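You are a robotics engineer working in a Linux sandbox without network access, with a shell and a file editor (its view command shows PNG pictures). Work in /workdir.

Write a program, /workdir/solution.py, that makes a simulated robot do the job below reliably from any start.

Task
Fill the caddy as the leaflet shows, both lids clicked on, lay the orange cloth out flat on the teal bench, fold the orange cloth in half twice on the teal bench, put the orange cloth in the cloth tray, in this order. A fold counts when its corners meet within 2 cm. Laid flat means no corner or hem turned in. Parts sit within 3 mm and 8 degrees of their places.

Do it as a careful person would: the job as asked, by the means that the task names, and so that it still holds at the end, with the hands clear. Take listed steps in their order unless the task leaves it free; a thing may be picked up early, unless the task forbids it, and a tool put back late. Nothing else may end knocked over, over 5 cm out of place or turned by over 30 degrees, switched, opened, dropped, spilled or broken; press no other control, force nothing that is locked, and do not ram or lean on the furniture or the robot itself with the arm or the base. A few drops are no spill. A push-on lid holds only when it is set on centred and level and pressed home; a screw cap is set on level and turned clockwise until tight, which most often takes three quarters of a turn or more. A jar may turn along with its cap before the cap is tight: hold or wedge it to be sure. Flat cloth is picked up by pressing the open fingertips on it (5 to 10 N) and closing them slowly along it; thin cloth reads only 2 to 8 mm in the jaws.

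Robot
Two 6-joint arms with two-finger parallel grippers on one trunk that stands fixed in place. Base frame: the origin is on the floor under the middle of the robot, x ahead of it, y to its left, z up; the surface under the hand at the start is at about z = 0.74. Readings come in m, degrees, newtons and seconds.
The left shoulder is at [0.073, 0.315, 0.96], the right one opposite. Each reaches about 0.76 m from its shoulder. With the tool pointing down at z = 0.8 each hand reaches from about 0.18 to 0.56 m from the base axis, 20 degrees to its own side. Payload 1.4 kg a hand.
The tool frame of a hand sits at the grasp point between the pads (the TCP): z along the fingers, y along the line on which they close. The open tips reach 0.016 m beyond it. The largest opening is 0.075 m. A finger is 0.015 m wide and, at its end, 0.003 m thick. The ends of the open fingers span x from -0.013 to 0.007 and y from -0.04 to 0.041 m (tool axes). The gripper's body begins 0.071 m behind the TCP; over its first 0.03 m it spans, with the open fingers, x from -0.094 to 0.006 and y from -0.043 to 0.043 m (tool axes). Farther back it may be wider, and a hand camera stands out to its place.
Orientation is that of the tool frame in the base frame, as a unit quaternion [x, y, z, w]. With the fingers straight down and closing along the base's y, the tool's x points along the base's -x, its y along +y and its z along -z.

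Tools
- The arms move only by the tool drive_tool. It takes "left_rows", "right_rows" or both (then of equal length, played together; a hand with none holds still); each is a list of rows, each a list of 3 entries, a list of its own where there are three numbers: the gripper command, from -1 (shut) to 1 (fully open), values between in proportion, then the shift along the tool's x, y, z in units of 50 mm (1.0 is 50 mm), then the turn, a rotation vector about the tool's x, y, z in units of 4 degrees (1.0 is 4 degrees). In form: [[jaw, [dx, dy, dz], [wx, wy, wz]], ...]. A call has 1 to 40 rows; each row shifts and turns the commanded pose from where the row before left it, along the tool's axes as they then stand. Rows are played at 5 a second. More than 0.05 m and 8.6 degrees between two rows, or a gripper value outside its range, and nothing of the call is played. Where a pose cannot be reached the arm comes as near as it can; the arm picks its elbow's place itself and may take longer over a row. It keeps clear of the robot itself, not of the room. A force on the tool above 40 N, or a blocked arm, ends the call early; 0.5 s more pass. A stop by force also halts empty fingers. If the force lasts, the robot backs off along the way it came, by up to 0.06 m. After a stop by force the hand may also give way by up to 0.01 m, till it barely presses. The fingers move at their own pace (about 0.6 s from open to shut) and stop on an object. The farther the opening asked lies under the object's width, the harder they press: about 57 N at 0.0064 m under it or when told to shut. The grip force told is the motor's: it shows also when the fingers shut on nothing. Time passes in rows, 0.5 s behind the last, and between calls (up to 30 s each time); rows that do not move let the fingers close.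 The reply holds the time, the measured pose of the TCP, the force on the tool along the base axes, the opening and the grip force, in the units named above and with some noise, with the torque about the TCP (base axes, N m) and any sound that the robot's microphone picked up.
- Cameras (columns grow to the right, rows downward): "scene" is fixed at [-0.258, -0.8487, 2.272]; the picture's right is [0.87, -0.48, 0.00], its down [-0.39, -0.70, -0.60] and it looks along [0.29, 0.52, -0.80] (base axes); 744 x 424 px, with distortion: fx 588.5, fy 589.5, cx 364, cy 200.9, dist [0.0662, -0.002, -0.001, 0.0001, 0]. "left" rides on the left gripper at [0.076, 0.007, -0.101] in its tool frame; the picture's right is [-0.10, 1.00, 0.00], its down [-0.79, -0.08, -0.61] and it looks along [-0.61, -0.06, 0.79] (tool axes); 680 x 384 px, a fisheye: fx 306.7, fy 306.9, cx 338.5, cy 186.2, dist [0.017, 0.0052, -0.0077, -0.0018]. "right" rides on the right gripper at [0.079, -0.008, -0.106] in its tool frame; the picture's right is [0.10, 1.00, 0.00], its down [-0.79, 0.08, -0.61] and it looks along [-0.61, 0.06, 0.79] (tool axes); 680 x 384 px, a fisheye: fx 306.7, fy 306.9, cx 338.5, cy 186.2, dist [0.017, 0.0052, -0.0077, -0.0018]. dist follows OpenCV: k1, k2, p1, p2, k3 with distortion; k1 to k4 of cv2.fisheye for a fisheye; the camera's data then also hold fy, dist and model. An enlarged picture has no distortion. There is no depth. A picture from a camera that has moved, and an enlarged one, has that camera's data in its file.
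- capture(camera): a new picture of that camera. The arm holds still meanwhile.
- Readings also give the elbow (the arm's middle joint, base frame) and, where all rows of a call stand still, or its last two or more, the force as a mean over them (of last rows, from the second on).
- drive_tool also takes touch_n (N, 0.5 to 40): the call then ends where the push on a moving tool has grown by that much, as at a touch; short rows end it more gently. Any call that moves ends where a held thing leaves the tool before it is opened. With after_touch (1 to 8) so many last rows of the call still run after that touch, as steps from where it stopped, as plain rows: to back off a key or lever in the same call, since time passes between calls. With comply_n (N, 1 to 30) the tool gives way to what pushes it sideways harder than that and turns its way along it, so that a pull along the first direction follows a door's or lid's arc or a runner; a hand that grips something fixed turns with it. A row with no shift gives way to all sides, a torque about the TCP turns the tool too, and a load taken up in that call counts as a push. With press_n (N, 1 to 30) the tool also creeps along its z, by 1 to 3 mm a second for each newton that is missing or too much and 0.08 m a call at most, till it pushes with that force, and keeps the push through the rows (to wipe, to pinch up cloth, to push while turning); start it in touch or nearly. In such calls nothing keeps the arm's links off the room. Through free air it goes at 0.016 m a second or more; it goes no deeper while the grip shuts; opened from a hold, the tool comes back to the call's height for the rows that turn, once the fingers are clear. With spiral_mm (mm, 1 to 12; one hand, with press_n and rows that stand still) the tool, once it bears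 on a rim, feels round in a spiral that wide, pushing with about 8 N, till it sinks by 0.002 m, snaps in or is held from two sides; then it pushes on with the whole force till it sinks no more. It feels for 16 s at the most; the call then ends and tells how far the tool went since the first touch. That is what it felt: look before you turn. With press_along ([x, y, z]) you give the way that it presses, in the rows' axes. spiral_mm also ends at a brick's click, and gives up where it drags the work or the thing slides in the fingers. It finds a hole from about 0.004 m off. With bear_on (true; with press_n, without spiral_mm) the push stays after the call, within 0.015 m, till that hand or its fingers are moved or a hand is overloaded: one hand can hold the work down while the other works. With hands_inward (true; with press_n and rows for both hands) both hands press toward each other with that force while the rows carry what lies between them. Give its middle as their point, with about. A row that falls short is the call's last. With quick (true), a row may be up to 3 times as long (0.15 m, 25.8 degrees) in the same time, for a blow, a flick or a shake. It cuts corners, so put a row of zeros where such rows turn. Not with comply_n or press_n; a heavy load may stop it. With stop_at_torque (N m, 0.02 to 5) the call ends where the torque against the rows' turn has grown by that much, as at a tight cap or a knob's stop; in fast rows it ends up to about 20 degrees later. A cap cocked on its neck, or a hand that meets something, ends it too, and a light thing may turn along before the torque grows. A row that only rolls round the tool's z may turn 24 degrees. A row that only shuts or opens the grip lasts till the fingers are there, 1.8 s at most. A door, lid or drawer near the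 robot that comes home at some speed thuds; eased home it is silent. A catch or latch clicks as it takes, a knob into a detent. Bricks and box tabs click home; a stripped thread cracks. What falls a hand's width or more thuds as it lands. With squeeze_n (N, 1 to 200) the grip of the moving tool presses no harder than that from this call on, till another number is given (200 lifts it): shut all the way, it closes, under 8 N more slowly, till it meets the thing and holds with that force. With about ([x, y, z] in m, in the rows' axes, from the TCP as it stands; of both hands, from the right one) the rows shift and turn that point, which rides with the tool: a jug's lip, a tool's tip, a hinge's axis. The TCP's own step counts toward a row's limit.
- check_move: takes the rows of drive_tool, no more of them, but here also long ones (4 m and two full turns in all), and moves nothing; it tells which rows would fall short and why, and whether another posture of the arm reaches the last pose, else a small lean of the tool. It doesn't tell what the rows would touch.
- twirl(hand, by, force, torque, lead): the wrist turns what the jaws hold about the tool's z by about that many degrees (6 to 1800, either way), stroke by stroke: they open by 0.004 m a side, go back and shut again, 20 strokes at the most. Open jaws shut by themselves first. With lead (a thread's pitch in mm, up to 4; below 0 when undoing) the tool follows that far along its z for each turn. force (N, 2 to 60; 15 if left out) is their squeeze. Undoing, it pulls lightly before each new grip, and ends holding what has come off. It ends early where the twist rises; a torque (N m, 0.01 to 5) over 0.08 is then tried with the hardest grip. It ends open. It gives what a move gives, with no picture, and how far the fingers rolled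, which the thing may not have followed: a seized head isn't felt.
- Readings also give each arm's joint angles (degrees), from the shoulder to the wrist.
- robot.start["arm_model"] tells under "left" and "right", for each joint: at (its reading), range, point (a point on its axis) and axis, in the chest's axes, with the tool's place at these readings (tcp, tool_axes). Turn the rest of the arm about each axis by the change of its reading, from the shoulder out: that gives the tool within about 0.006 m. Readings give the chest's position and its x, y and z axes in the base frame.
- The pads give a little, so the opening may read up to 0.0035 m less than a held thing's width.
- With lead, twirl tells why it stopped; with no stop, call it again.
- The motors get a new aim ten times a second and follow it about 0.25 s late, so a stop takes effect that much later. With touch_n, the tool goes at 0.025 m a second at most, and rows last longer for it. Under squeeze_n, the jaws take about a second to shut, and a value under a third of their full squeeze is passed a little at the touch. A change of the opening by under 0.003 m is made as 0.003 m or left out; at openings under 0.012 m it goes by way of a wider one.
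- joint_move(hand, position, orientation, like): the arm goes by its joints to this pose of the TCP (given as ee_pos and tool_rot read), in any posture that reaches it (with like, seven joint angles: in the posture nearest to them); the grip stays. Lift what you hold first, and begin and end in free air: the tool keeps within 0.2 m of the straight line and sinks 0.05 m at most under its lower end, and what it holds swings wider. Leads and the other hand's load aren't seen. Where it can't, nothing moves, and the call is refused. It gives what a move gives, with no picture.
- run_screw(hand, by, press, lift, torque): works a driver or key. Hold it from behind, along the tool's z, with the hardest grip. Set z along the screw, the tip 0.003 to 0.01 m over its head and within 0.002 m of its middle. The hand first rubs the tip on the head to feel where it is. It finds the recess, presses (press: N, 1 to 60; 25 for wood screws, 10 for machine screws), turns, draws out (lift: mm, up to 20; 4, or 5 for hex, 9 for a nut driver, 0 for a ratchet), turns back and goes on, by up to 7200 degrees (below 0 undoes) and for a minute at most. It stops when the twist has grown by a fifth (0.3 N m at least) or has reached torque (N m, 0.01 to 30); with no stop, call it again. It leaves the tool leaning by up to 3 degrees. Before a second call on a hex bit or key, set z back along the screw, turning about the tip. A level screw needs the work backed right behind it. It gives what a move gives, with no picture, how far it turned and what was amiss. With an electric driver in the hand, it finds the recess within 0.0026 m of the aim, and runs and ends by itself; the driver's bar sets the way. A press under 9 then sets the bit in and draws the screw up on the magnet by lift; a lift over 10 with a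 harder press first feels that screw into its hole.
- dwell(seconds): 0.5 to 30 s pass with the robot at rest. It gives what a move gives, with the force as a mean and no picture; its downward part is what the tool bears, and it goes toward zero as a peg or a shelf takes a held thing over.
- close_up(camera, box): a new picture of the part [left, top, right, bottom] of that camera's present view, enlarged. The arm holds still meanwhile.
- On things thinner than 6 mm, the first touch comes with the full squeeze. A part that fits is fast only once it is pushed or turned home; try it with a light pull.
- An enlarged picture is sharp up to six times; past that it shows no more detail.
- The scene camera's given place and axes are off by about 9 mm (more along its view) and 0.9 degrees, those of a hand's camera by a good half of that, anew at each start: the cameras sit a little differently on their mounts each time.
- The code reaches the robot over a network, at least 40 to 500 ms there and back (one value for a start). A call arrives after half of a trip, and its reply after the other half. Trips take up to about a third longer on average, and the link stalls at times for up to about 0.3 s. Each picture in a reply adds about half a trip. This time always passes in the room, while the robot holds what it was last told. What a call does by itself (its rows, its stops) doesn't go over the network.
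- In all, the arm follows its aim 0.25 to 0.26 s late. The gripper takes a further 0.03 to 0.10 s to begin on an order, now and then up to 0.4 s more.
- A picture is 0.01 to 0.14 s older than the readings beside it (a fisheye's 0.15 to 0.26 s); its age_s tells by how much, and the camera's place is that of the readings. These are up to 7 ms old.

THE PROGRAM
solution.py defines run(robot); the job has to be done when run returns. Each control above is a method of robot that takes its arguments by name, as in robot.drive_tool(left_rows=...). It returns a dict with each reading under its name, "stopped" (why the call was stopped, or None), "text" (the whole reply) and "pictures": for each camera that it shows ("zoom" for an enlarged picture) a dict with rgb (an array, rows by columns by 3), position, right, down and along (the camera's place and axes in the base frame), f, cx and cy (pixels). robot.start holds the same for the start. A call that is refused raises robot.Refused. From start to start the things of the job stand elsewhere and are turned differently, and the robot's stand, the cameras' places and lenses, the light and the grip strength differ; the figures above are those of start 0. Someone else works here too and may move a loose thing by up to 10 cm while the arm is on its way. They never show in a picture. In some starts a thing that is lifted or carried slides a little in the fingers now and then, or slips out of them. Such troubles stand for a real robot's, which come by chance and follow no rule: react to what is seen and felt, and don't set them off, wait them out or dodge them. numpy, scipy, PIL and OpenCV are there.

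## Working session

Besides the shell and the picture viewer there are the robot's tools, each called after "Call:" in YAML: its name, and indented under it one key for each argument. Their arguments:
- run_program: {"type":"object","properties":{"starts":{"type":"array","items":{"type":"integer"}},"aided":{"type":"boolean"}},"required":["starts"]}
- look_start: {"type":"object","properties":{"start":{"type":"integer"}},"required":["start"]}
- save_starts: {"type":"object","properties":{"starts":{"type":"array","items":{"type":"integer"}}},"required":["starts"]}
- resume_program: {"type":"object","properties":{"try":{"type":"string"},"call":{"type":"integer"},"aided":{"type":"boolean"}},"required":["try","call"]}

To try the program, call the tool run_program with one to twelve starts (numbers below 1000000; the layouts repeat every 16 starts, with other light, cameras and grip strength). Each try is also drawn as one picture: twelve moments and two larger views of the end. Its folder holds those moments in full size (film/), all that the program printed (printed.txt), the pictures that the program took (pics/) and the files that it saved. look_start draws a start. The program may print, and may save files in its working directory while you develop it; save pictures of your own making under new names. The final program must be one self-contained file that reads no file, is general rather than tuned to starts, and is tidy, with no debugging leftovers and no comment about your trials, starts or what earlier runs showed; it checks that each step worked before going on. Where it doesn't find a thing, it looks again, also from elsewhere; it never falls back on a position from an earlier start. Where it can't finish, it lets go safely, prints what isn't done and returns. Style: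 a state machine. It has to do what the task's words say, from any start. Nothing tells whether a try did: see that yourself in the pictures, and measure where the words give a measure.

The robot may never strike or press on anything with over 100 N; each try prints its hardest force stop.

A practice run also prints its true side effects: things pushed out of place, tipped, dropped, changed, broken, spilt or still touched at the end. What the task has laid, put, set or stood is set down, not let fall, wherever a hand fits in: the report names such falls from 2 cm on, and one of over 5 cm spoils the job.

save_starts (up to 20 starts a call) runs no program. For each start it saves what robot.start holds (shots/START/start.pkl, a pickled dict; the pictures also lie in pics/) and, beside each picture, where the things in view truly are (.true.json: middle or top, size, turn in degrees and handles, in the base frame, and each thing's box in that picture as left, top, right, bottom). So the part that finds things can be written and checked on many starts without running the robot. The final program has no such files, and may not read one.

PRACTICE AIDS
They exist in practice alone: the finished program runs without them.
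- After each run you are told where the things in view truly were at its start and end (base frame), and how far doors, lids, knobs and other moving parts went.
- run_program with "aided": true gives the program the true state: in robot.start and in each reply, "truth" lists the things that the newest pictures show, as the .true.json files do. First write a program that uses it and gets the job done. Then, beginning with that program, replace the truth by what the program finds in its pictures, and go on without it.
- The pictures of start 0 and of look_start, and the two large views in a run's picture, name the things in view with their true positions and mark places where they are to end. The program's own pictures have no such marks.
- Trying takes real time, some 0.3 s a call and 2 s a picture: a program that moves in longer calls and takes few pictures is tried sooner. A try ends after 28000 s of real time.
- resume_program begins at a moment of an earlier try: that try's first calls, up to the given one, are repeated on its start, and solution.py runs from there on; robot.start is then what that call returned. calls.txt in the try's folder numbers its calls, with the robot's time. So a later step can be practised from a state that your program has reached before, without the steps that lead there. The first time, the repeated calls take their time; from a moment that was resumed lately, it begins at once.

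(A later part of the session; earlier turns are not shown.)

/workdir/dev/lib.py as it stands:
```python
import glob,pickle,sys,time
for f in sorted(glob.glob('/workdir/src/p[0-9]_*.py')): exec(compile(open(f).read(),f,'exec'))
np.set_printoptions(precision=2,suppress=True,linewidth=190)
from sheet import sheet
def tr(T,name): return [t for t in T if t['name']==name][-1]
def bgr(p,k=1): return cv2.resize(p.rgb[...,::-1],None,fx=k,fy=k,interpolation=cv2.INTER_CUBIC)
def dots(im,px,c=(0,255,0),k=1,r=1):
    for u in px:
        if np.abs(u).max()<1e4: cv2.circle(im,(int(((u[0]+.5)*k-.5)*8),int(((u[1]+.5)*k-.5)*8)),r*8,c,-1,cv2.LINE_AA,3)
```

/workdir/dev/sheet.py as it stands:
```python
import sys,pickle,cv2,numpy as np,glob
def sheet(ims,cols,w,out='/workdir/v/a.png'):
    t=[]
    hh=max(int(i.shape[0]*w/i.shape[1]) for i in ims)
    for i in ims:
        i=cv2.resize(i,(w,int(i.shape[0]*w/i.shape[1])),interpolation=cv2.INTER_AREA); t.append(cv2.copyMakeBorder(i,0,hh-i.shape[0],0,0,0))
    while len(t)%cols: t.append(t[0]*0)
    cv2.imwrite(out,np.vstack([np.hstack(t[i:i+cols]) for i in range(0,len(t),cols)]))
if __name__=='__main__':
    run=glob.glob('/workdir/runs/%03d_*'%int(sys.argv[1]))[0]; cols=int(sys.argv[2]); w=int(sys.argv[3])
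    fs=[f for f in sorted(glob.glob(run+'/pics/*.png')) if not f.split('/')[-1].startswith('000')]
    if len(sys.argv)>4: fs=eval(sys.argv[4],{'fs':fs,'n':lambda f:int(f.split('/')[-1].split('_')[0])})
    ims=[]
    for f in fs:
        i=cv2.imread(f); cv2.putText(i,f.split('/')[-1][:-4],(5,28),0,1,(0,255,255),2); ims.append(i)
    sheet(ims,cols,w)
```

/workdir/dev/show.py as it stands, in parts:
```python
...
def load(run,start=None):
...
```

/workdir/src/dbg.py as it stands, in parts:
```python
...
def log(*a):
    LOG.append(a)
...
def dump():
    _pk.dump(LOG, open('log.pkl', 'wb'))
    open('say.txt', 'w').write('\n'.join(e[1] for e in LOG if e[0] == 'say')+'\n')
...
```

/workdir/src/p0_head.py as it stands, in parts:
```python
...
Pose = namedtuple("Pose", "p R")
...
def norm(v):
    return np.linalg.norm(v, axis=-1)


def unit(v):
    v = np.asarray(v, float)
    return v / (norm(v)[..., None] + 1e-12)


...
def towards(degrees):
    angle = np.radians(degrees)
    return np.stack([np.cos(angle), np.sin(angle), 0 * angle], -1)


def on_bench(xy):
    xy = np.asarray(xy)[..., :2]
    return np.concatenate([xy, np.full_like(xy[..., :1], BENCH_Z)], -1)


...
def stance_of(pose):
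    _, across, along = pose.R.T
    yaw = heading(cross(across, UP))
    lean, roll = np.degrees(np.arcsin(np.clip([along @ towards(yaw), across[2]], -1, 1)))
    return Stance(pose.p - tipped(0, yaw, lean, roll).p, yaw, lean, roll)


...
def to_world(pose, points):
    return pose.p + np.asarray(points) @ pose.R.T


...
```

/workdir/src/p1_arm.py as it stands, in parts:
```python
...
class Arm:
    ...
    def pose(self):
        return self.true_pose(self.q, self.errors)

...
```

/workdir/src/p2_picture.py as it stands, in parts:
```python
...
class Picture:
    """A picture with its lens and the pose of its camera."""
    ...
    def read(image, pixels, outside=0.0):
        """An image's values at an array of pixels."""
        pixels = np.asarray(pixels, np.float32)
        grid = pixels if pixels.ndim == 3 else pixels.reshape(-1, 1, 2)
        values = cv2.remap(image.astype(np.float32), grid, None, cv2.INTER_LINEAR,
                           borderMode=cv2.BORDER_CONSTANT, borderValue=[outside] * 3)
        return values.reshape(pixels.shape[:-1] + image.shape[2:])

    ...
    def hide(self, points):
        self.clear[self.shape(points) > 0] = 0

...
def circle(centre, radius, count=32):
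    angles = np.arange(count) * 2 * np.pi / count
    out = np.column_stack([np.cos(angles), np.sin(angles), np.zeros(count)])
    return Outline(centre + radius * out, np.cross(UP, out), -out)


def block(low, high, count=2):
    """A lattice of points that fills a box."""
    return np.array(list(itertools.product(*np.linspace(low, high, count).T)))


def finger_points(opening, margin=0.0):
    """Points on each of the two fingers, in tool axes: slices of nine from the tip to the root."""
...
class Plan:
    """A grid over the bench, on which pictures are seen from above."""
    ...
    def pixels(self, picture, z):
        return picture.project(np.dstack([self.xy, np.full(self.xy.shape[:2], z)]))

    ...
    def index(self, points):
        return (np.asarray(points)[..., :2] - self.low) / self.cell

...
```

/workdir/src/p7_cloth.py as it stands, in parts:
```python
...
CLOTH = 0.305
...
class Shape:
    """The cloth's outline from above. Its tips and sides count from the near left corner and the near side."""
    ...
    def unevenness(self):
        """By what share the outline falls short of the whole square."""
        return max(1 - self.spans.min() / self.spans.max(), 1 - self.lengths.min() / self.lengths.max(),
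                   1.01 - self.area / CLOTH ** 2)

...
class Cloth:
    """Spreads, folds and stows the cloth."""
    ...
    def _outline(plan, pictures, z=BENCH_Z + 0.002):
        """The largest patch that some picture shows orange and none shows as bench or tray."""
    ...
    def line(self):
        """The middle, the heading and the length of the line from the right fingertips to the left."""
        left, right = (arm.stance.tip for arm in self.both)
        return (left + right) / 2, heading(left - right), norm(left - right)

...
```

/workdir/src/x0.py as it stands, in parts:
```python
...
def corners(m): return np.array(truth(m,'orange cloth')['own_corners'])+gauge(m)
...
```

```bash
cd /workdir/dev; cat mkfl.py tfl.py fl.py show.py s3.sh; ls ../runs | tail -30
```

```text
from show import *
import re,types
out=[]
for d in [d for r in sys.argv[1:] for d in sorted(glob.glob('/workdir/runs/%s_start*'%r))]:
    run,s=int(d[14:17]),int(d[23:]); LOG,calls,P=load(run,s)
    for e in LOG:
        if e[0]=='say' and e[1].startswith('  flaps'):
            w=e[1].split(); n=int(w[2]); p=P[n]; tip=on_bench(stance_of(p.tool).tip); c=np.array(eval(e[1][e[1].index('[['):]))/1e3+tip
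            outward=90 if w[1]=='l' else -90
            for side in (-90,90):
                near=tip+towards(outward+side)*.138+towards(outward)*.014
                o=on_bench(Cloth._outline(Plan(near[:2]-.075,near[:2]+.075,.001),[p])); k=c[np.argmin(norm(c-near))]
                out.append((f'{s}:{n}{w[1]}{side//90:+d}',o-tip,k-tip,outward,side))
pickle.dump(out,open('fl.pkl','wb')); print(len(out))
from lib import *
def chamfer(outline,way):
    tip=farthest(outline,way); local=(outline-tip)@np.array([towards(way-45),towards(way+45)]).T
    lines=[]
    for k in (0,1):
        m=(local[:,k]<-.018)&(local[:,k]>-.05)&(local[:,1-k]>-.02)
        lines.append(np.polyfit(local[m,k],local[m,1-k],1))
    (a,b),(c,d)=lines   # y=a x+b ; x=c y+d
    x=(c*b+d)/(1-a*c); y=a*x+b
    return (x+y)/np.sqrt(2)
D=pickle.load(open('fl.pkl','rb')); ims=[]; R=[]
for name,o,k,outward,side in D:
    way=outward+side/2; tip=farthest(o,way); ch=chamfer(o,way); R.append((ch*1e3,(tip-k)@towards(way)*1e3,k[2]*1e3,name,o,k,tip,way))
R.sort(key=lambda r:-r[0])
for ch,t,z,name,o,k,tip,way in R[:60]:
    im=np.full((110,110,3),255,np.uint8); f=lambda q:(((q-tip)@np.array([towards(way-45),towards(way+45)]).T)*1500+85).astype(int)
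    cv2.polylines(im,[f(o)],True,(0,0,0)); cv2.circle(im,tuple(map(int,f(k))),3,(0,0,255),1); cv2.putText(im,name,(1,10),0,.35,(255,0,0)); cv2.putText(im,'%.1f t%.0f z%.0f'%(ch,t,z),(1,106),0,.35,(0,100,0)); ims.append(im)
cv2.imwrite('/workdir/v/a.png',np.vstack([np.hstack(ims[i:i+12]) for i in range(0,60,12)]))
print([(round(r[0],1),round(r[1]),round(r[2])) for r in R[60:] if r[1]>3])
from show import *
import sys
ims=[]
for a in sys.argv[1:]:
    run,s,n=map(int,a.split(':')); LOG,calls,P=load(run,s); e=[e for e in LOG if e[0]=='see' and e[1]<n][-1]
    p=P[n]; c=p.tool.p[:2]; sg=1 if p.hand=='right' else -1; pl=Plan(c+[-.18,-.06 if sg>0 else -.1],c+[.18,.1 if sg>0 else .06],.0008)
    q=[P[k] for k in range(e[1]-4,e[1]+1) if k in P and P[k].hand==p.hand][0]; row=[]
    for pic in (q,p):
        im=np.uint8(pic.read(pic.rgb,pl.pixels(pic,.742)))[...,::-1].copy()[:450,:200]
        T=[t for t in calls[e[1] if pic is q else n][4]['truth'] if t['name']=='orange cloth'][0]; g=e[5].mean(0)-np.mean([t for t in calls[e[1]][4]['truth'] if t['name']=='orange cloth'][0]['own_corners'],0)
        for k in np.array(T['own_corners'])+g: u=pl.index(k); cv2.circle(im,(int(u[1]),int(u[0])),3,(0,0,0),1)
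        im=im[::-1,::-1].copy(); cv2.putText(im,a,(3,12),0,.42,(0,255,255),1); row.append(im)
    ims.append(np.hstack(row)); del LOG,calls,P
k=3; ims+=[ims[0]*0]*(-len(ims)%k); cv2.imwrite('/workdir/v/a.png',np.vstack([np.hstack(ims[i:i+k]) for i in range(0,len(ims),k)]))
from lib import *
def load(run,start=None):
    d=glob.glob('/workdir/runs/%03d_start%s'%(run,'*' if start is None else start))[0]
    LOG=pickle.load(open(d+'/log.pkl','rb')); calls={e[1]:e for e in LOG if e[0]=='call'}; P={}
    for e in LOG:
        if e[0]=='look':
            r=calls[e[1]][4]; p=Picture(list(r['pictures'].values())[0]); p.pose=Pose(*e[3]); p.tool=Pose(*e[4]); p.opening=e[5]; p.state=e[6]; p.hand=e[2]; p.truth={t['name']:t for t in r.get('truth',[])}
            p.unmasked=p.clear.copy()
            for pts in finger_points(p.opening,.002):
                for part in (pts[:18],pts[9:]): p.hide(to_world(p.tool,part))
            p.hide(to_world(p.tool, block([-0.1, -0.06, -0.13], [0.007, 0.06, -0.061], 6)))
            P[e[1]]=p
    return LOG,calls,P
if __name__=='__main__':
    LOG,calls,P=load(int(sys.argv[1]),sys.argv[2]); ims=[]
    for n,p in P.items():
        im=bgr(p); im[p.clear==0]//=2; sv=Survey([]); sv.state=p.state
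        for name in FIXTURES:
            po=sv.pose_of(name); dots(im,p.project(placed(po,box_outline(FIXTURES[name],to_local(po,p.pose.p))).points),(0,0,255))
        cv2.putText(im,str(n),(5,28),0,1,(0,255,255),2); ims.append(im)
    sheet(ims,4,450)
for d in $(ls -d /workdir/runs/$1_start* | sort -t t -k3 -n); do echo "== ${d##*/} $(grep variant $d/say.txt | cut -c9-) $(grep -o 'checkpoint [0-9]* [a-z]*_[a-z]*' $d/say.txt | grep -v choose | awk '{printf "%s", ($3=="scrape_corner"?"X":$3=="fold_once"?" F" $2 " ":substr($3,1,1))}')"; grep -E "^see (pack|tray)|TROU|EXC|CAP|far|peek|shut|flaps" $d/say.txt | sed -E "s/ blunt \[[^]]*\]//; s/ top / t/; s/ U0.... at \[[^]]*\]//; s/, /,/g; s/ cam \[[^]]*\]//; s/^ +//; s/peek //; s/open 0...//" | cut -c1-150; done
102_start20
102_start24
102_start28
102_start31
102_start4
102_start8
103_start0
103_start12
103_start15
103_start16
103_start18
103_start2
103_start20
103_start24
103_start28
103_start31
103_start4
103_start8
104_start64
104_start65
104_start66
104_start67
104_start68
104_start69
104_start70
104_start71
104_start72
104_start73
104_start74
104_start75
```

```bash
cd /workdir/dev; cat > mkfl.py <<'E'
from lib import *
import re,types
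def pic(calls,e):
    r=calls[e[1]][4]; p=Picture(list(r['pictures'].values())[0]); p.pose=Pose(*e[3]); p.tool=Pose(*e[4]); p.opening=e[5]; p.hand=e[2]
    for pts in finger_points(p.opening,.002):
        for part in (pts[:18],pts[9:]): p.hide(to_world(p.tool,part))
    p.hide(to_world(p.tool, block([-0.1, -0.06, -0.13], [0.007, 0.06, -0.061], 6)))
    return p
if __name__=='__main__':
  d=sys.argv[1]; run,s=d.split('/')[-1].split('_start'); out=[]
  LOG=pickle.load(open(d+'/log.pkl','rb')); calls={e[1]:e for e in LOG if e[0]=='call'}; looks={e[1]:e for e in LOG if e[0]=='look'}
  for e in LOG:
    if e[0]=='say' and e[1].startswith('  flaps'):
        w=e[1].split(); n=int(w[2]); p=pic(calls,looks[n]); tip=on_bench(stance_of(p.tool).tip); c=np.array(eval(e[1][e[1].index('[['):]))/1e3+tip
        outward=90 if w[1]=='l' else -90
        for side in (-90,90):
            near=tip+towards(outward+side)*.138+towards(outward)*.014
            o=on_bench(Cloth._outline(Plan(near[:2]-.075,near[:2]+.075,.001),[p])); k=c[np.argmin(norm(c-near))]
            out.append((f'{s}:{n}{w[1]}{side//90:+d}',o-tip,k-tip,outward,side))
  pickle.dump(out,open(f'/workdir/dev/fl_{run}_{s}.pkl','wb')); print(s,len(out))
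E
ls -la ../runs/104_start70/log.pkl; time (for d in ../runs/104_start*; do python3 mkfl.py $d; done); sed -i "s/^D=pickle.load(open('fl.pkl','rb'))/D=[x for f in glob.glob('fl_*.pkl') for x in pickle.load(open(f,'rb'))]/" tfl.py; python3 tfl.py
```

```text
-rw-r--r-- 1 agent agent 103854657 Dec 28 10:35 ../runs/104_start70/log.pkl
64 14
65 32
66 12
67 8
68 4
69 0
70 8
71 4
72 4
73 12
74 28
75 24
[(np.float64(0.4), 4, 10), (np.float64(-2.9), 13, 13), (np.float64(-3.2), 8, 12), (np.float64(-5.0), 7, 12), (np.float64(-5.6), 8, 12), (np.float64(-5.6), 9, 13), (np.float64(-5.6), 9, 12), (np.float64(-5.8), 9, 13), (np.float64(-5.9), 8, 13), (np.float64(-6.1), 8, 13), (np.float64(-6.1), 9, 13), (np.float64(-6.9), 9, 11), (np.float64(-9.3), 5, 9)]
real	0m9.317s
user	0m9.197s
sys	0m2.071s
```

View /workdir/v/a.png

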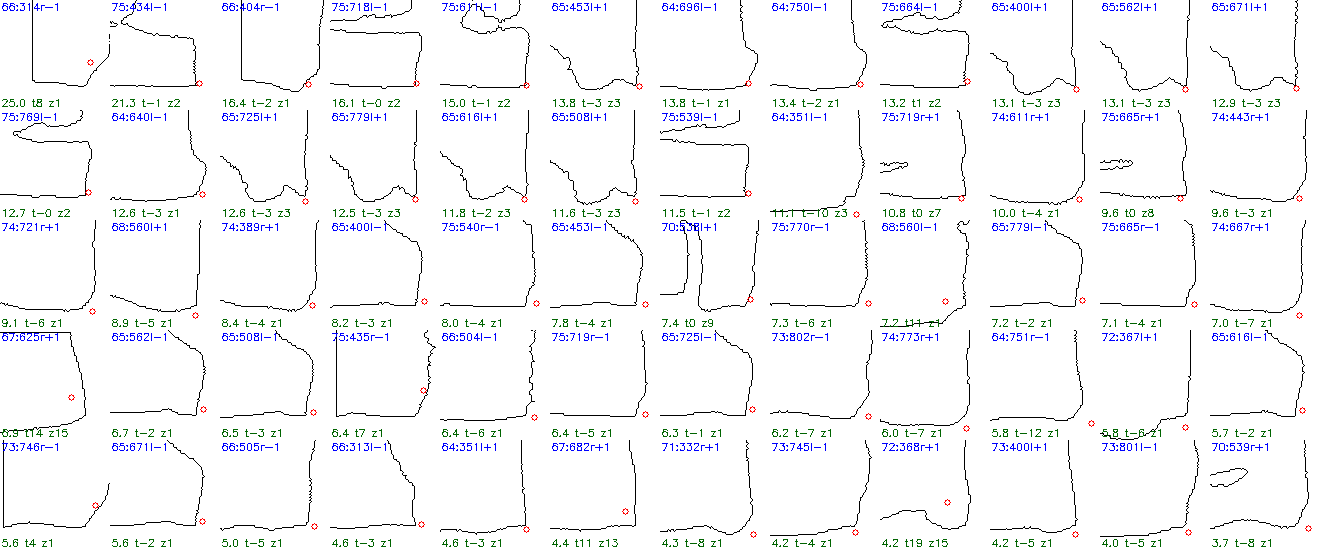

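```bash
cd /workdir/dev; for f in tk4.py tk5.py tk6.py lib.py; do echo "--- $f"; cut -c1-220 $f; done; grep -h "lies_open" ../shots/0/pics/000_scene.true.json | head -3; python3 -c "
import json
print([t for t in json.load(open('../shots/0/pics/000_scene.true.json'))['things'] if t['name']=='orange cloth'])"
```

```text
--- tk4.py
"""tk4.py RUN:START:see:cornerpos ... zoom on a corner in all four pictures"""
from show import *
import sys
ims=[]
for a in sys.argv[1:]:
    run,s,j,pos=map(int,a.split(':')); LOG,calls,P=load(run,s); E=[e for e in LOG if e[0]=='see']; e=E[j]; n=e[1]
    tip=e[4][pos]; pl=Plan(tip-.055,tip+.055,.11/250); ps=[P[q] for q in range(n-4,n+1) if q in P and P[q].tool.p[2]>.88]
    ps=sorted(ps,key=lambda p:-p.read(p.clear,pl.pixels(p,.742)).mean()+norm(p.pose.p[:2]-tip))[:1]
    for p in ps:
        im=np.uint8(p.read(p.rgb,pl.pixels(p,.742)))[...,::-1].copy()
        for i,q in enumerate(e[5]): u=pl.index(q); cv2.circle(im,(int(u[1]),int(u[0])),3,(0,0,0),1)
        z=e[5][np.argmin(norm(e[5][:,:2]-tip))][2]
        im=im[::-1,::-1][:250,:250].copy(); cv2.putText(im,f'{a} z{z*1e3-740:.0f}',(3,12),0,.42,(0,255,255),1); ims.append(im)
    del LOG,calls,P
k=6; ims+=[ims[0]*0]*(-len(ims)%k); cv2.imwrite('/workdir/v/a.png',np.vstack([np.hstack(ims[i:i+k]) for i in range(0,len(ims),k)]))
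--- tk5.py
from show import *
import os
rows=[]
for d in sorted(glob.glob('/workdir/runs/09[89]_*')+glob.glob('/workdir/runs/10[23]_*')):
    run,s=d.split('/')[-1].split('_start'); LOG,calls,P=load(int(run),s); E=[e for e in LOG if e[0]=='see']
    for j,e in enumerate(E):
        try: sh=Shape(e[3])
        except Exception: continue
        if sh.area<.97*CLOTH**2 or sh.unevenness()>.085: continue
        n=e[1]; ps=[P[q] for q in range(n-4,n+1) if q in P and P[q].tool.p[2]>.88]
        for k in range(4):
            tip=sh.tips[k][:2]; pl=Plan(tip-.05,tip+.05,.001)
            best=sorted(ps,key=lambda p:-p.read(p.clear,pl.pixels(p,.742)).mean()+norm(p.pose.p[:2]-tip))[0]
            im=np.uint8(best.read(best.rgb,pl.pixels(best,.742)))[:100,:100]
            c=e[5][np.argmin(norm(e[5][:,:2]-tip))]
            rows.append(dict(id=f'{run}:{s}:{j}:{k}',outline=e[3],tip=tip,c=c,all=e[5],im=im,blunt=sh.bluntness[k],U=sh.unevenness()))
    del LOG,calls,P
pickle.dump(rows,open('/tmp/corners.pkl','wb')); print(len(rows))
--- tk6.py
from lib import *
rows=pickle.load(open('/tmp/corners.pkl','rb'))
def ang(o,tip,r):
    best=180
    for i in np.flatnonzero(norm(o-tip)<.02):
        q=np.roll(o,-i,0)-o[i]; far=np.flatnonzero(norm(q)>r); a,b=unit(q[far[0]:far[0]+3].mean(0)),unit(q[far[-1]-2:far[-1]+1].mean(0))
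        best=min(best,np.degrees(np.arccos(np.clip(a@b,-1,1))))
    return best
for r in rows:
    r['a']=ang(r['outline'],r['tip'],.014); r['in']=cv2.pointPolygonTest(np.float32(r['outline']*1e3),tuple(map(float,r['c'][:2]*1e3)),True)
rows.sort(key=lambda r:-r['a'])
print(np.histogram([r['a'] for r in rows],np.arange(60,150,5)))
ims=[]
for r in rows[:84]:
    im=cv2.resize(r['im'][::-1,::-1,::-1][10:90,10:90],(125,125),interpolation=cv2.INTER_CUBIC); u=62.5-(r['c'][:2]-r['tip'])*1e3*125/80
    cv2.circle(im,(int(u[1]),int(u[0])),2,(0,0,0),1); cv2.putText(im,'%.0f b%.0f z%.0f'%(r['a'],r['blunt']*1e3,r['c'][2]*1e3-740),(2,12),0,.42,(0,255,255),1); cv2.putText(im,r['id'],(2,121),0,.35,(255,255,255),1); ims.ap
cv2.imwrite('/workdir/v/a.png',np.vstack([np.hstack(ims[i:i+12]) for i in range(0,84,12)]))
print([(r['id'],round(r['a']),round(r['in'])) for r in rows[84:] if r['in']>4])
--- lib.py
import glob,pickle,sys,time
for f in sorted(glob.glob('/workdir/src/p[0-9]_*.py')): exec(compile(open(f).read(),f,'exec'))
np.set_printoptions(precision=2,suppress=True,linewidth=190)
from sheet import sheet
def tr(T,name): return [t for t in T if t['name']==name][-1]
def bgr(p,k=1): return cv2.resize(p.rgb[...,::-1],None,fx=k,fy=k,interpolation=cv2.INTER_CUBIC)
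def dots(im,px,c=(0,255,0),k=1,r=1):
    for u in px:
        if np.abs(u).max()<1e4: cv2.circle(im,(int(((u[0]+.5)*k-.5)*8),int(((u[1]+.5)*k-.5)*8)),r*8,c,-1,cv2.LINE_AA,3)
{"time_s": 0.0, "things": [{"name": "blue pump dispenser", "centre": [0.301, 0.291, 0.777], "size": [0.044, 0.044, 0.075], "yaw": 115.0, "tilt": 0, "foot_top_z": [0.74, 0.815], "box": [343, 162, 356, 184]}, {"name": "white swab tube", "centre": [0.367, 0.352, 0.779], "size": [0.026, 0.026, 0.079], "yaw": 116.0, "tilt": 0, "foot_top_z": [0.74, 0.819], "box": [354, 143, 362, 163]}, {"name": "yellow cleaner dropper", "centre": [0.385, 0.423, 0.785], "size": [0.03, 0.03, 0.09], "yaw": -160.0, "tilt": 0, "foot_top_z": [0.74, 0.83], "box": [349, 127, 357, 148]}, {"name": "red dust blower", "centre": [0.371, 0.285, 0.79], "size": [0.042, 0.042, 0.1], "yaw": 88.0, "tilt": 0, "foot_top_z": [0.74, 0.84], "box": [362, 153, 375, 176]}, {"name": "steel dispenser lid", "centre": [0.235, 0.328, 0.747], "size": [0.034, 0.034, 0.015], "yaw": -95.0, "tilt": 0, "foot_top_z": [0.74, 0.755], "box": [323, 173, 333, 183]}, {"name": "green tube lid", "centre": [0.36, 0.19, 0.747], "size": [0.027, 0.027, 0.015], "yaw": -172.0, "tilt": 0, "foot_top_z": [0.74, 0.755]}, {"name": "orange cloth", "centre": [0.378, -0.047, 0.756], "corners": [[0.438, 0.027, 0.743], [0.263, 0.033, 0.743], [0.265, -0.105, 0.749], [0.478, -0.084, 0.759]], "top_z": 0.797, "own_corners": [[0.403, -0.012, 0.741], [0.451, -0.062, 0.741], [0.28, -0.117, 0.741], [0.263, 0.033, 0.743]], "lies_open": 0.31, "box": [391, 216, 457, 274]}, {"name": "teal bench", "top": [0.49, 0.1, 0.74], "size": [1.26, 0.59], "yaw": -90.0}, {"name": "cloth tray", "top": [0.385, -0.3, 0.744], "size": [0.223, 0.223], "yaw": -90.0}, {"name": "cleaning caddy", "centre": [0.485, 0.36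, 0.753], "size": [0.21, 0.074, 0.026], "yaw": -90.0, "tilt": 0, "foot_top_z": [0.74, 0.766], "box": [363, 120, 411, 163]}, {"name": "cloth tray", "centre": [0.385, -0.3, 0.752], "size": [0.235, 0.235, 0.025], "yaw": -90.0, "tilt": 0, "foot_top_z": [0.74, 0.765], "box": [417, 256, 533, 360]}]}
[{'name': 'orange cloth', 'centre': [0.378, -0.047, 0.756], 'corners': [[0.438, 0.027, 0.743], [0.263, 0.033, 0.743], [0.265, -0.105, 0.749], [0.478, -0.084, 0.759]], 'top_z': 0.797, 'own_corners': [[0.403, -0.012, 0.741], [0.451, -0.062, 0.741], [0.28, -0.117, 0.741], [0.263, 0.033, 0.743]], 'lies_open': 0.31, 'box': [391, 216, 457, 274]}]
```

```bash
cd /workdir/dev; for s in 66 68 73 75; do echo == $s; grep -E "^see|checkpoint|flaps|TROU" ../runs/104_start$s/say.txt | grep -v choose | sed -E 's/, /,/g; s/checkpoint //' | cut -c1-170 | head -32; done
```

```text
== 66
see cloth 241 A0.30 U0.710 at [419,-32] len [197,234,88,192] blunt [18,16,1,2] open 0.31 top 65
241 spread_cloth t=0
see cloth 263 A0.59 U0.421 at [420,-71] len [199,278,180,310] blunt [13,-15,-6,3] open 0.57 top 31
263 spread_cloth t=0
see cloth 285 A0.73 U0.364 at [557,-43] len [279,202,268,317] blunt [10,4,2,26] open 0.70 top 30
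285 drag_cloth t=0
see cloth 301 A0.99 U0.048 at [443,-32] len [308,305,300,303] blunt [2,9,4,8] open 0.98 top 13
301 fold_once t=0
  flaps l 313 w1.8 [130,134] [81,76] [[-138,27,1],[135,1,1]]
  flaps r 314 w2.0 [98,123] [109,91] [[-101,4,1],[125,-35,1]]
TROUBLE fold_once 314 Trouble('the cloth has bunched at the fingers') _c 
see cloth 327 A0.70 U0.499 at [441,-55] len [305,157,313,298] blunt [21,5,-7,25] open 0.70 top 44
327 drag_cloth t=0
see cloth 343 A0.94 U0.157 at [481,-48] len [275,275,309,324] blunt [14,-1,0,5] open 0.93 top 21
343 drag_cloth t=0
see cloth 359 A1.02 U0.057 at [431,-50] len [312,306,306,310] blunt [1,11,-2,2] open 1.00 top 6
359 drag_cloth t=0
see cloth 375 A1.03 U0.040 at [481,-45] len [316,303,305,310] blunt [2,5,-4,2] open 1.00 top 7
375 drag_cloth t=0
see cloth 391 A1.02 U0.032 at [436,-50] len [311,304,307,307] blunt [1,4,1,1] open 0.99 top 8
391 fold_once t=0
  flaps l 403 w1.8 [134,135] [91,94] [[-141,15,1],[137,12,1]]
  flaps r 404 w2.0 [113,125] [132,91] [[-108,-14,1],[132,-22,1]]
TROUBLE fold_once 404 Trouble('the cloth has bunched at the fingers') _c 
see cloth 417 A0.53 U0.599 at [423,-88] len [159,248,327,260] blunt [38,-6,11,10] open 0.52 top 53
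417 spread_cloth t=0
see cloth 439 A0.88 U0.136 at [409,-43] len [270,287,284,312] blunt [11,0,2,10] open 0.85 top 28
439 spread_cloth t=0
see cloth 462 A0.86 U0.179 at [399,-48] len [305,252,307,268] blunt [10,-3,5,4] open 0.84 top 29
462 drag_cloth t=0
see cloth 478 A1.00 U0.077 at [477,-43] len [320,303,295,305] blunt [7,7,-3,3] open 0.98 top 11
478 drag_cloth t=0
== 68
see cloth 210 A0.30 U0.708 at [404,-46] len [191,217,93,197] blunt [16,12,-5,9] open 0.31 top 66
210 spread_cloth t=0
see cloth 234 A0.62 U0.393 at [375,-63] len [212,286,190,307] blunt [7,-20,15,1] open 0.61 top 30
234 spread_cloth t=0
see cloth 257 A0.69 U0.438 at [538,-69] len [310,174,269,293] blunt [19,23,-13,9] open 0.65 top 38
257 drag_cloth t=0
see cloth 273 A0.77 U0.418 at [391,-22] len [313,183,315,278] blunt [0,8,2,5] open 0.74 top 21
273 drag_cloth t=0
see cloth 290 A0.80 U0.386 at [499,-73] len [320,196,302,282] blunt [12,4,-4,-4] open 0.76 top 23
290 drag_cloth t=0
see cloth 306 A0.81 U0.370 at [390,-19] len [311,199,316,284] blunt [0,6,-2,-5] open 0.77 top 22
306 spread_cloth t=0
TROUBLE spread_cloth 316 Trouble('the cloth is not in the fingers') swing 
see cloth 329 A0.36 U0.904 at [437,-52] len [34,287,190,360] blunt [-1,-17,2,6] open 0.38 top 31
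329 spread_cloth t=0
see cloth 352 A0.44 U0.923 at [308,0] len [345,276,274,27] blunt [-9,-18,21,6] open 0.46 top 26
352 spread_cloth t=0
see cloth 378 A0.43 U0.671 at [557,-14] len [269,88,263,218] blunt [-12,-42,-30,17] open 0.45 top 29
378 spread_cloth t=0
see cloth 400 A0.37 U0.782 at [304,-96] len [311,68,162,300] blunt [22,-8,-15,9] open 0.39 top 44
400 spread_cloth t=0
see cloth 421 A0.79 U0.224 at [486,-52] len [269,310,240,262] blunt [4,12,0,-33] open 0.78 top 32
421 spread_cloth t=0
see cloth 443 A0.81 U0.211 at [384,-34] len [233,289,281,295] blunt [-17,-14,4,21] open 0.77 top 35
443 spread_cloth t=0
see cloth 468 A0.88 U0.152 at [494,-36] len [316,268,278,285] blunt [10,6,-10,3] open 0.86 top 26
468 drag_cloth t=0
see cloth 484 A1.02 U0.071 at [430,-48] len [316,309,302,305] blunt [5,-1,7,7] open 0.99 top 14
484 drag_cloth t=0
see cloth 501 A1.02 U0.068 at [485,-36] len [309,308,306,306] blunt [5,-1,2,11] open 0.99 top 12
501 drag_cloth t=0
see cloth 517 A1.02 U0.071 at [430,-45] len [313,308,304,307] blunt [5,-2,1,10] open 1.00 top 11
== 73
TROUBLE take_part 75 Trouble('the steel lid is not where it was') take 
see cloth 270 A0.30 U0.715 at [463,124] len [191,227,91,193] blunt [23,12,-9,3] open 0.30 top 65
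270 spread_cloth t=0
see cloth 294 A0.66 U0.347 at [408,121] len [236,296,194,286] blunt [9,-1,-4,3] open 0.65 top 41
294 spread_cloth t=0
see cloth 320 A0.83 U0.306 at [404,72] len [301,231,276,333] blunt [26,-3,12,7] open 0.80 top 32
320 drag_cloth t=0
see cloth 336 A0.87 U0.362 at [493,104] len [306,214,302,336] blunt [21,10,-7,10] open 0.85 top 27
336 drag_cloth t=0
see cloth 352 A0.95 U0.136 at [411,77] len [303,299,296,302] blunt [-1,31,6,6] open 0.92 top 15
352 spread_cloth t=0
see cloth 375 A0.88 U0.126 at [497,108] len [311,288,284,273] blunt [6,20,0,-14] open 0.86 top 31
375 drag_cloth t=0
see cloth 390 A1.02 U0.030 at [437,95] len [313,304,305,309] blunt [4,4,2,5] open 0.99 top 10
390 fold_once t=0
  flaps l 400 w2.0 [136,134] [100,108] [[-140,24,1],[136,8,1]]
  flaps r 401 w2.0 [132,127] [102,96] [[-137,-10,1],[139,-21,1]]
405 fold_again t=1002
TROUBLE inspect_packet 436 Trouble('a move was stopped: out of reach') see 
see packet 448 A0.27 U0.742 at [415,189] len [161,151,158,165] blunt [5,4,1,5] open 0.26 top 19 MAX 27 xy 26 [[-1,5,1],[6,-18,13],[0,8,16],[-4,5,2]]
see cloth 454 A0.27 U0.736 at [416,190] len [158,150,162,170] blunt [4,7,-4,6] open 0.26 top 19
454 spread_cloth t=0
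see cloth 482 A0.23 U0.776 at [340,104] len [110,141,184,169] blunt [0,-5,4,20] open 0.24 top 28
482 spread_cloth t=0
see cloth 505 A0.21 U0.804 at [596,117] len [145,165,120,132] blunt [4,4,11,-10] open 0.22 top 44
505 spread_cloth t=0
see cloth 529 A0.19 U0.821 at [324,100] len [149,150,125,114] blunt [-12,19,5,5] open 0.19 top 41
529 spread_cloth t=0
see cloth 552 A0.21 U0.802 at [319,94] len [110,135,194,150] blunt [-4,-4,25,23] open 0.21 top 45
552 spread_cloth t=0
see cloth 579 A0.42 U0.669 at [580,133] len [194,250,311,103] blunt [2,-2,52,0] open 0.42 top 32
579 spread_cloth t=0
== 75
see cloth 226 A0.31 U0.713 at [449,-24] len [218,226,65,218] blunt [29,18,-2,-1] open 0.32 top 68
226 spread_cloth t=0
see cloth 250 A0.21 U0.804 at [591,-57] len [175,55,152,175] blunt [-3,-18,-12,4] open 0.23 top 72
250 spread_cloth t=0
see cloth 276 A0.33 U0.685 at [384,-96] len [172,126,212,275] blunt [-22,-14,-1,62] open 0.34 top 58
276 spread_cloth t=0
see cloth 300 A0.66 U0.353 at [493,-47] len [214,273,219,290] blunt [4,5,13,-12] open 0.66 top 35
300 spread_cloth t=0
see cloth 323 A0.83 U0.204 at [398,-49] len [302,273,294,240] blunt [-20,-3,2,3] open 0.80 top 30
323 drag_cloth t=0
see cloth 339 A1.00 U0.123 at [467,-60] len [318,282,299,321] blunt [11,-7,-6,1] open 0.97 top 17
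339 drag_cloth t=0
see cloth 354 A0.96 U0.187 at [434,-60] len [307,262,311,322] blunt [11,-17,-2,1] open 0.95 top 24
354 spread_cloth t=0
see cloth 376 A0.92 U0.199 at [488,-47] len [323,298,258,302] blunt [15,10,1,-13] open 0.90 top 27
376 drag_cloth t=0
see cloth 392 A1.02 U0.074 at [430,-52] len [320,310,296,303] blunt [5,11,5,-7] open 0.99 top 14
392 drag_cloth t=0
see cloth 408 A1.02 U0.067 at [468,-62] len [315,306,301,307] blunt [6,12,-1,-7] open 0.98 top 13
408 drag_cloth t=0
see cloth 424 A1.03 U0.050 at [428,-63] len [317,309,302,306] blunt [5,11,0,-6] open 0.99 top 12
424 fold_once t=0
  flaps l 434 w2.3 [137,131] [90,77] [[-134,21,3],[140,6,2]]
  flaps r 435 w2.3 [115,139] [118,72] [[-121,7,1],[135,-21,12]]
TROUBLE fold_once 435 Trouble('the cloth has bunched at the fingers') _c 
see cloth 446 A0.92 U0.164 at [429,-65] len [327,273,293,285] blunt [9,19,-9,2] open 0.89 top 20
446 drag_cloth t=0
see cloth 462 A1.03 U0.063 at [476,-65] len [321,302,301,315] blunt [7,15,-7,-1] open 0.98 top 13
462 drag_cloth t=0
see cloth 478 A1.03 U0.058 at [430,-62] len [313,309,307,308] blunt [2,13,-1,-2] open 0.99 top 12
478 scrape_corner t=0
see cloth 499 A1.01 U0.101 at [428,-63] len [317,308,305,305] blunt [3,25,-3,-2] open 0.98 top 14
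```

```bash
cd /workdir/dev; cat > mksee.py <<'E'
from mkfl import *
d=sys.argv[1]; run,s=d.split('/')[-1].split('_start'); out=[]
LOG=pickle.load(open(d+'/log.pkl','rb')); calls={e[1]:e for e in LOG if e[0]=='call'}; looks={e[1]:e for e in LOG if e[0]=='look'}
says=[e[1] for e in LOG if e[0]=='say']
for e in LOG:
    if e[0]=='see' and e[2]=='cloth':
        try: sh=Shape(e[3])
        except Exception: continue
        if sh.area<.95*CLOTH**2 or sh.unevenness()>.11: continue
        n=e[1]; ps=[pic(calls,looks[q]) for q in range(n-4,n+1) if q in looks and looks[q][4][0][2]>.88]
        T=[t for t in calls[n][4]['truth'] if t['name']=='orange cloth']
        fold=any(x.startswith(f'checkpoint {n} fold_once') for x in says)
        for k in range(4):
            tip=sh.tips[k][:2]; pl=Plan(tip-.07,tip+.0699,.001)
            ims=[(np.uint8(p.read(p.rgb,pl.pixels(p,.742))),p.read(p.clear,pl.pixels(p,.742))>.99,p.pose.p) for p in ps]
            c=e[5][np.argmin(norm(e[5][:,:2]-tip))]
            out.append(dict(id=f'{run}:{s}:{n}:{k}',k=k,outline=e[3],tip=tip,c=c,all=e[5],ims=ims,blunt=sh.bluntness[k],U=sh.unevenness(),fold=fold,open=T[0]['lies_open'] if T else 0,top=T[0]['top_z'] if T else 0))
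pickle.dump(out,open(f'/tmp/see_{run}_{s}.pkl','wb'))
E
time (for d in ../runs/10[234]_start* ../runs/09[89]_start*; do python3 mksee.py $d; done); cat > tsee.py <<'E'
from lib import *
R=[x for f in sorted(glob.glob('/tmp/see_*.pkl')) for x in pickle.load(open(f,'rb'))]
for i in range(0,len(R),4):
    r=R[i:i+4]
    if r[0]['fold']:
        c=np.array([x['c'] for x in r]); print(r[0]['id'],'open',r[0]['open'],'top',round(r[0]['top']*1e3-740),'sides',(norm(c-np.roll(c,-1,0))*1e3).round().astype(int),'diag',(norm(c[:2]-c[2:])*1e3).round().astype(int),'z',(c[:,2]*1e3-740).round().astype(int),'bl',[round(x['blunt']*1e3) for x in r])
print(len(R))
E
python3 tsee.py
```

```text
098:0:131:0 open 0.98 top 10 sides [311 314 310 315] diag [444 440] z [7 1 1 2] bl [-5, 0, 4, 0]
098:10:130:0 open 0.98 top 11 sides [315 308 301 317] diag [440 438] z [3 1 1 1] bl [-2, 7, 1, 5]
098:11:167:0 open 0.99 top 6 sides [308 315 309 311] diag [435 444] z [1 1 3 1] bl [5, 2, 1, 3]
098:12:128:0 open 1.0 top 8 sides [313 306 309 316] diag [438 442] z [1 1 4 1] bl [2, 11, 2, 5]
098:15:177:0 open 0.99 top 13 sides [297 311 314 311] diag [440 432] z [2 1 4 7] bl [2, 12, 1, 0]
098:2:144:0 open 0.98 top 13 sides [300 307 305 309] diag [436 428] z [1 1 1 1] bl [2, 13, 7, 4]
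098:4:137:0 open 0.99 top 12 sides [315 315 308 314] diag [440 446] z [1 5 1 1] bl [-2, -2, 3, 1]
098:6:115:0 open 0.99 top 8 sides [309 310 307 311] diag [439 436] z [2 1 1 1] bl [0, 5, 3, 9]
098:7:192:0 open 1.0 top 7 sides [310 317 314 314] diag [446 442] z [1 3 1 1] bl [4, 3, 0, 3]
098:9:195:0 open 0.99 top 11 sides [299 300 314 316] diag [442 427] z [1 1 1 1] bl [-1, 4, 2, 3]
099:1:205:0 open 0.99 top 7 sides [313 312 313 315] diag [445 441] z [4 1 1 3] bl [-2, 4, 9, -2]
099:10:178:0 open 0.98 top 9 sides [307 317 314 307] diag [442 438] z [1 3 1 1] bl [0, -2, 0, -2]
099:13:112:0 open 0.99 top 8 sides [308 312 313 315] diag [437 446] z [1 1 8 1] bl [2, 0, 1, 0]
099:5:183:0 open 0.98 top 10 sides [301 314 314 313] diag [438 441] z [ 9 10  1  2] bl [2, -2, 0, 2]
099:6:238:0 open 0.98 top 13 sides [302 297 300 312] diag [439 417] z [1 1 1 1] bl [4, 12, 3, -4]
099:8:126:0 open 1.0 top 8 sides [316 316 308 314] diag [448 438] z [1 1 1 1] bl [3, 7, -2, 4]
102:12:84:0 open 0.99 top 18 sides [301 310 313 314] diag [438 438] z [1 6 9 1] bl [2, 0, 2, 5]
102:15:119:0 open 0.99 top 14 sides [307 316 310 309] diag [434 445] z [14  3  1  1] bl [-1, 2, -1, 4]
102:18:116:0 open 1.0 top 5 sides [315 313 311 312] diag [441 443] z [1 4 3 1] bl [1, 0, -1, 4]
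102:2:117:0 open 1.0 top 5 sides [312 316 312 315] diag [445 443] z [1 3 2 1] bl [1, -1, 2, 4]
102:24:161:0 open 1.0 top 20 sides [316 311 301 305] diag [444 427] z [ 1  1  5 20] bl [-2, 4, -2, 9]
102:28:165:0 open 0.99 top 8 sides [311 312 302 312] diag [437 438] z [3 1 1 6] bl [1, 7, 4, 0]
102:31:127:0 open 0.98 top 14 sides [308 308 310 309] diag [441 432] z [ 1  5 12  1] bl [-2, 6, -5, 4]
102:4:156:0 open 0.98 top 17 sides [313 312 293 317] diag [429 444] z [1 1 2 4] bl [2, 0, 8, -1]
102:8:175:0 open 1.0 top 9 sides [316 315 309 317] diag [447 443] z [3 1 1 1] bl [-3, 5, 2, 3]
104:64:339:0 open 0.99 top 11 sides [308 312 308 313] diag [443 434] z [ 1 10 11  1] bl [0, -2, -1, 2]
104:64:396:0 open 0.99 top 12 sides [316 312 309 314] diag [443 442] z [ 1 10 12  1] bl [1, -1, 0, 1]
104:64:630:0 open 0.96 top 12 sides [303 315 310 311] diag [435 440] z [10  1  1  1] bl [-8, -2, 1, 1]
104:64:684:0 open 0.98 top 9 sides [310 316 309 313] diag [438 445] z [9 1 1 1] bl [-6, 1, 1, 2]
104:64:739:0 open 0.99 top 8 sides [310 315 311 315] diag [439 446] z [8 1 1 1] bl [-5, 3, 2, 1]
104:65:390:0 open 0.99 top 12 sides [305 314 317 315] diag [441 444] z [ 3 12  1  1] bl [-3, -6, 2, 3]
104:65:443:0 open 1.0 top 12 sides [308 313 317 316] diag [446 441] z [ 3 12  1  1] bl [-2, -2, 2, 4]
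104:65:496:0 open 0.99 top 13 sides [303 314 317 316] diag [443 440] z [ 3 13  1  1] bl [-3, -4, 4, 4]
104:65:552:0 open 0.99 top 13 sides [308 313 317 316] diag [445 441] z [ 4 13  1  1] bl [-2, -3, 2, 3]
104:65:606:0 open 0.99 top 12 sides [310 313 316 316] diag [446 442] z [ 4 12  1  1] bl [-1, -2, 1, 4]
104:65:659:0 open 0.98 top 11 sides [309 313 317 316] diag [446 442] z [ 4 11  1  1] bl [-2, -4, 3, 3]
104:65:715:0 open 0.99 top 11 sides [305 314 317 317] diag [445 441] z [ 3 11  1  1] bl [-1, -4, 5, 2]
104:65:769:0 open 1.0 top 12 sides [308 314 315 316] diag [444 442] z [ 3 12  1  1] bl [-1, -2, 4, 4]
104:66:301:0 open 0.98 top 13 sides [295 299 308 308] diag [439 416] z [1 1 1 1] bl [2, 9, 4, 8]
104:66:391:0 open 0.99 top 8 sides [311 312 316 314] diag [449 437] z [1 1 1 1] bl [1, 4, 1, 1]
104:66:494:0 open 1.0 top 9 sides [314 313 315 312] diag [447 440] z [1 1 3 1] bl [4, 3, -3, 2]
104:67:612:0 open 0.98 top 16 sides [300 303 309 313] diag [425 441] z [11  1 16  9] bl [-6, -5, 9, -6]
104:67:669:0 open 0.98 top 14 sides [305 305 310 313] diag [429 442] z [ 9  1 14 10] bl [-7, -3, 6, -5]
104:68:550:0 open 1.0 top 10 sides [316 309 294 298] diag [441 419] z [ 1  3 10  1] bl [4, -1, 0, 10]
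104:70:309:0 open 1.0 top 16 sides [315 309 311 314] diag [442 441] z [ 1  2 16  1] bl [5, -3, -4, 4]
104:70:529:0 open 0.97 top 10 sides [309 316 307 307] diag [439 438] z [10  2  2  2] bl [-1, -3, 5, 7]
104:71:321:0 open 1.0 top 6 sides [313 312 315 312] diag [443 443] z [2 6 1 1] bl [1, 1, 3, 3]
104:72:357:0 open 0.99 top 15 sides [312 301 303 315] diag [424 446] z [ 1  6 15  1] bl [1, -2, 6, 3]
104:73:390:0 open 0.99 top 10 sides [315 313 307 309] diag [443 437] z [1 1 1 1] bl [4, 4, 2, 5]
104:73:733:0 open 1.0 top 11 sides [298 299 311 307] diag [441 418] z [11  1  4  1] bl [0, 11, 1, 5]
104:73:789:0 open 1.0 top 10 sides [312 312 311 307] diag [438 441] z [10  1  2  1] bl [0, 3, 2, 7]
104:74:377:0 open 1.0 top 14 sides [314 316 310 310] diag [440 444] z [ 1  1  1 11] bl [3, 1, 2, -4]
104:74:430:0 open 0.99 top 10 sides [315 317 312 312] diag [442 446] z [ 1  1  1 10] bl [5, 1, 2, -3]
104:74:488:0 open 1.0 top 8 sides [315 317 315 313] diag [444 447] z [1 1 1 8] bl [5, 1, 3, -4]
104:74:543:0 open 1.0 top 8 sides [315 317 313 314] diag [443 447] z [1 1 1 8] bl [7, 0, 3, -6]
104:74:598:0 open 1.0 top 8 sides [314 316 315 315] diag [444 447] z [1 1 1 8] bl [6, 1, 2, -5]
104:74:654:0 open 1.0 top 8 sides [315 311 315 314] diag [445 443] z [1 1 1 8] bl [7, 1, 2, -4]
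104:74:710:0 open 1.0 top 8 sides [313 317 315 315] diag [445 446] z [1 1 1 8] bl [6, 0, 3, -4]
104:74:762:0 open 1.0 top 7 sides [315 317 314 315] diag [445 447] z [1 1 1 7] bl [5, 1, 2, -2]
104:75:424:0 open 0.99 top 12 sides [301 293 311 313] diag [437 425] z [ 2  1 12  2] bl [5, 11, 0, -6]
104:75:529:0 open 0.99 top 11 sides [313 307 311 314] diag [438 443] z [ 3  1 11  2] bl [4, 8, 0, -2]
104:75:599:0 open 0.99 top 9 sides [310 309 312 314] diag [439 442] z [2 1 8 2] bl [4, 6, 0, -2]
104:75:654:0 open 0.99 top 9 sides [311 308 312 314] diag [440 441] z [3 1 9 2] bl [3, 7, -2, -2]
104:75:708:0 open 1.0 top 9 sides [313 307 311 314] diag [439 441] z [3 1 9 2] bl [4, 7, -3, -2]
104:75:761:0 open 0.99 top 10 sides [314 309 310 314] diag [439 443] z [3 1 9 2] bl [4, 7, -2, -2]
720
real	0m43.676s
user	0m46.666s
sys	0m6.604s
```

```bash
cd /workdir/dev; cat > tsee2.py <<'E'
from lib import *
R=[x for f in sorted(glob.glob('/tmp/see_*.pkl')) for x in pickle.load(open(f,'rb'))]
G=np.stack(np.meshgrid(np.arange(140),np.arange(140),indexing='ij'),-1)-70.
def masks(im):
    h,s,v=cv2.split(cv2.cvtColor(cv2.GaussianBlur(im.astype(np.float32)/255,(0,0),.7),cv2.COLOR_RGB2HSV))
    return ((h-17)%360<22)&(s>.55),((h-155)%360<39)&(s>.28)
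for r in R:
    sh=Shape(r['outline']); k=r['k']; d=unit(sh.corners[k]-sh.centre)[:2]; r['d']=d
    r['off']=(sh.corners[k]-r['c'])[:2]@d*1e3; r['z']=r['c'][2]*1e3-740
    near=norm(G)<30
    r['best']=best=max(r['ims'],key=lambda x:x[1][near].mean()-.3*norm(x[2][:2]-r['tip']))
    o,t=masks(best[0]); o&=best[1]
    n,lab=cv2.connectedComponents(np.uint8(o)); o=lab==np.argmax(np.bincount(lab[o]))
    u=G[o]@d; u=np.sort(u)[::-1]
    # area of the cap at depth h is h^2 for a sharp corner; (h+b)^2-b^2 for a blunt one
    top=u[:6].mean(); A=lambda h:(u>top-h).sum()
    hs=np.arange(8,24,2); p=np.polyfit(hs,[np.sqrt(A(h)) for h in hs],1)
    w=lambda h:(A(h+2)-A(h-2))/4
    q=np.polyfit(hs,[w(h) for h in hs],1)
    r['m']=q[1]/q[0]; r['w']=A(6)/6; r['seen']=best[1][near].mean()
T=np.array([(r['m'],r['w'],r['blunt']*1e3,r['off'],r['z'],r['seen']) for r in R])
import matplotlib; matplotlib.use('Agg'); import matplotlib.pyplot as plt
f,ax=plt.subplots(1,3,figsize=(15,5))
for a,j,n in zip(ax,(0,1,2),('m','w','blunt')): a.scatter(T[:,3],T[:,j],c=np.clip(T[:,4],0,12),s=10,cmap='jet'); a.set_title(n); a.grid()
ax[0].set_ylim(-8,30)
plt.tight_layout(); plt.savefig('/workdir/v/a.png',dpi=85); pickle.dump(R,open('/tmp/R.pkl','wb'))
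E
python3 tsee2.py
```

```text
Traceback (most recent call last):
  File "/workdir/dev/tsee2.py", line 22, in <module>
    import matplotlib; matplotlib.use('Agg'); import matplotlib.pyplot as plt
    ^^^^^^^^^^^^^^^^^
ModuleNotFoundError: No module named 'matplotlib'
```

```bash
cd /workdir/dev; python3 - <<'E'
s=open('tsee2.py').read()
s=s[:s.index('import matplotlib')]+'''
def plot(T,cols,names,xi=3,zi=4):
    ims=[]
    for j,n in zip(cols,names):
        im=np.full((420,440,3),255,np.uint8)
        for v in range(-10,40,10): cv2.line(im,(int(120+v*7),0),(int(120+v*7),420),(220,220,220)); cv2.line(im,(0,int(320-v*10)),(440,int(320-v*10)),(220,220,220)); cv2.putText(im,str(v),(int(120+v*7),415),0,.4,(0,0,0)); cv2.putText(im,str(v),(0,int(320-v*10)),0,.4,(0,0,0))
        for t in T: cv2.circle(im,(int(120+t[xi]*7),int(320-np.nan_to_num(t[j]).clip(-10,31)*10)),2,(255,0,0) if t[zi]<4 else (0,0,255),-1)
        cv2.putText(im,n,(200,15),0,.6,(0,0,0)); ims.append(im)
    cv2.imwrite('/workdir/v/a.png',np.hstack(ims))
plot(T,(0,1,2),('m','w','blunt')); pickle.dump(R,open('/tmp/R.pkl','wb'))
'''
open('tsee2.py','w').write(s)
E
python3 tsee2.py
```

```text
(no output)
```

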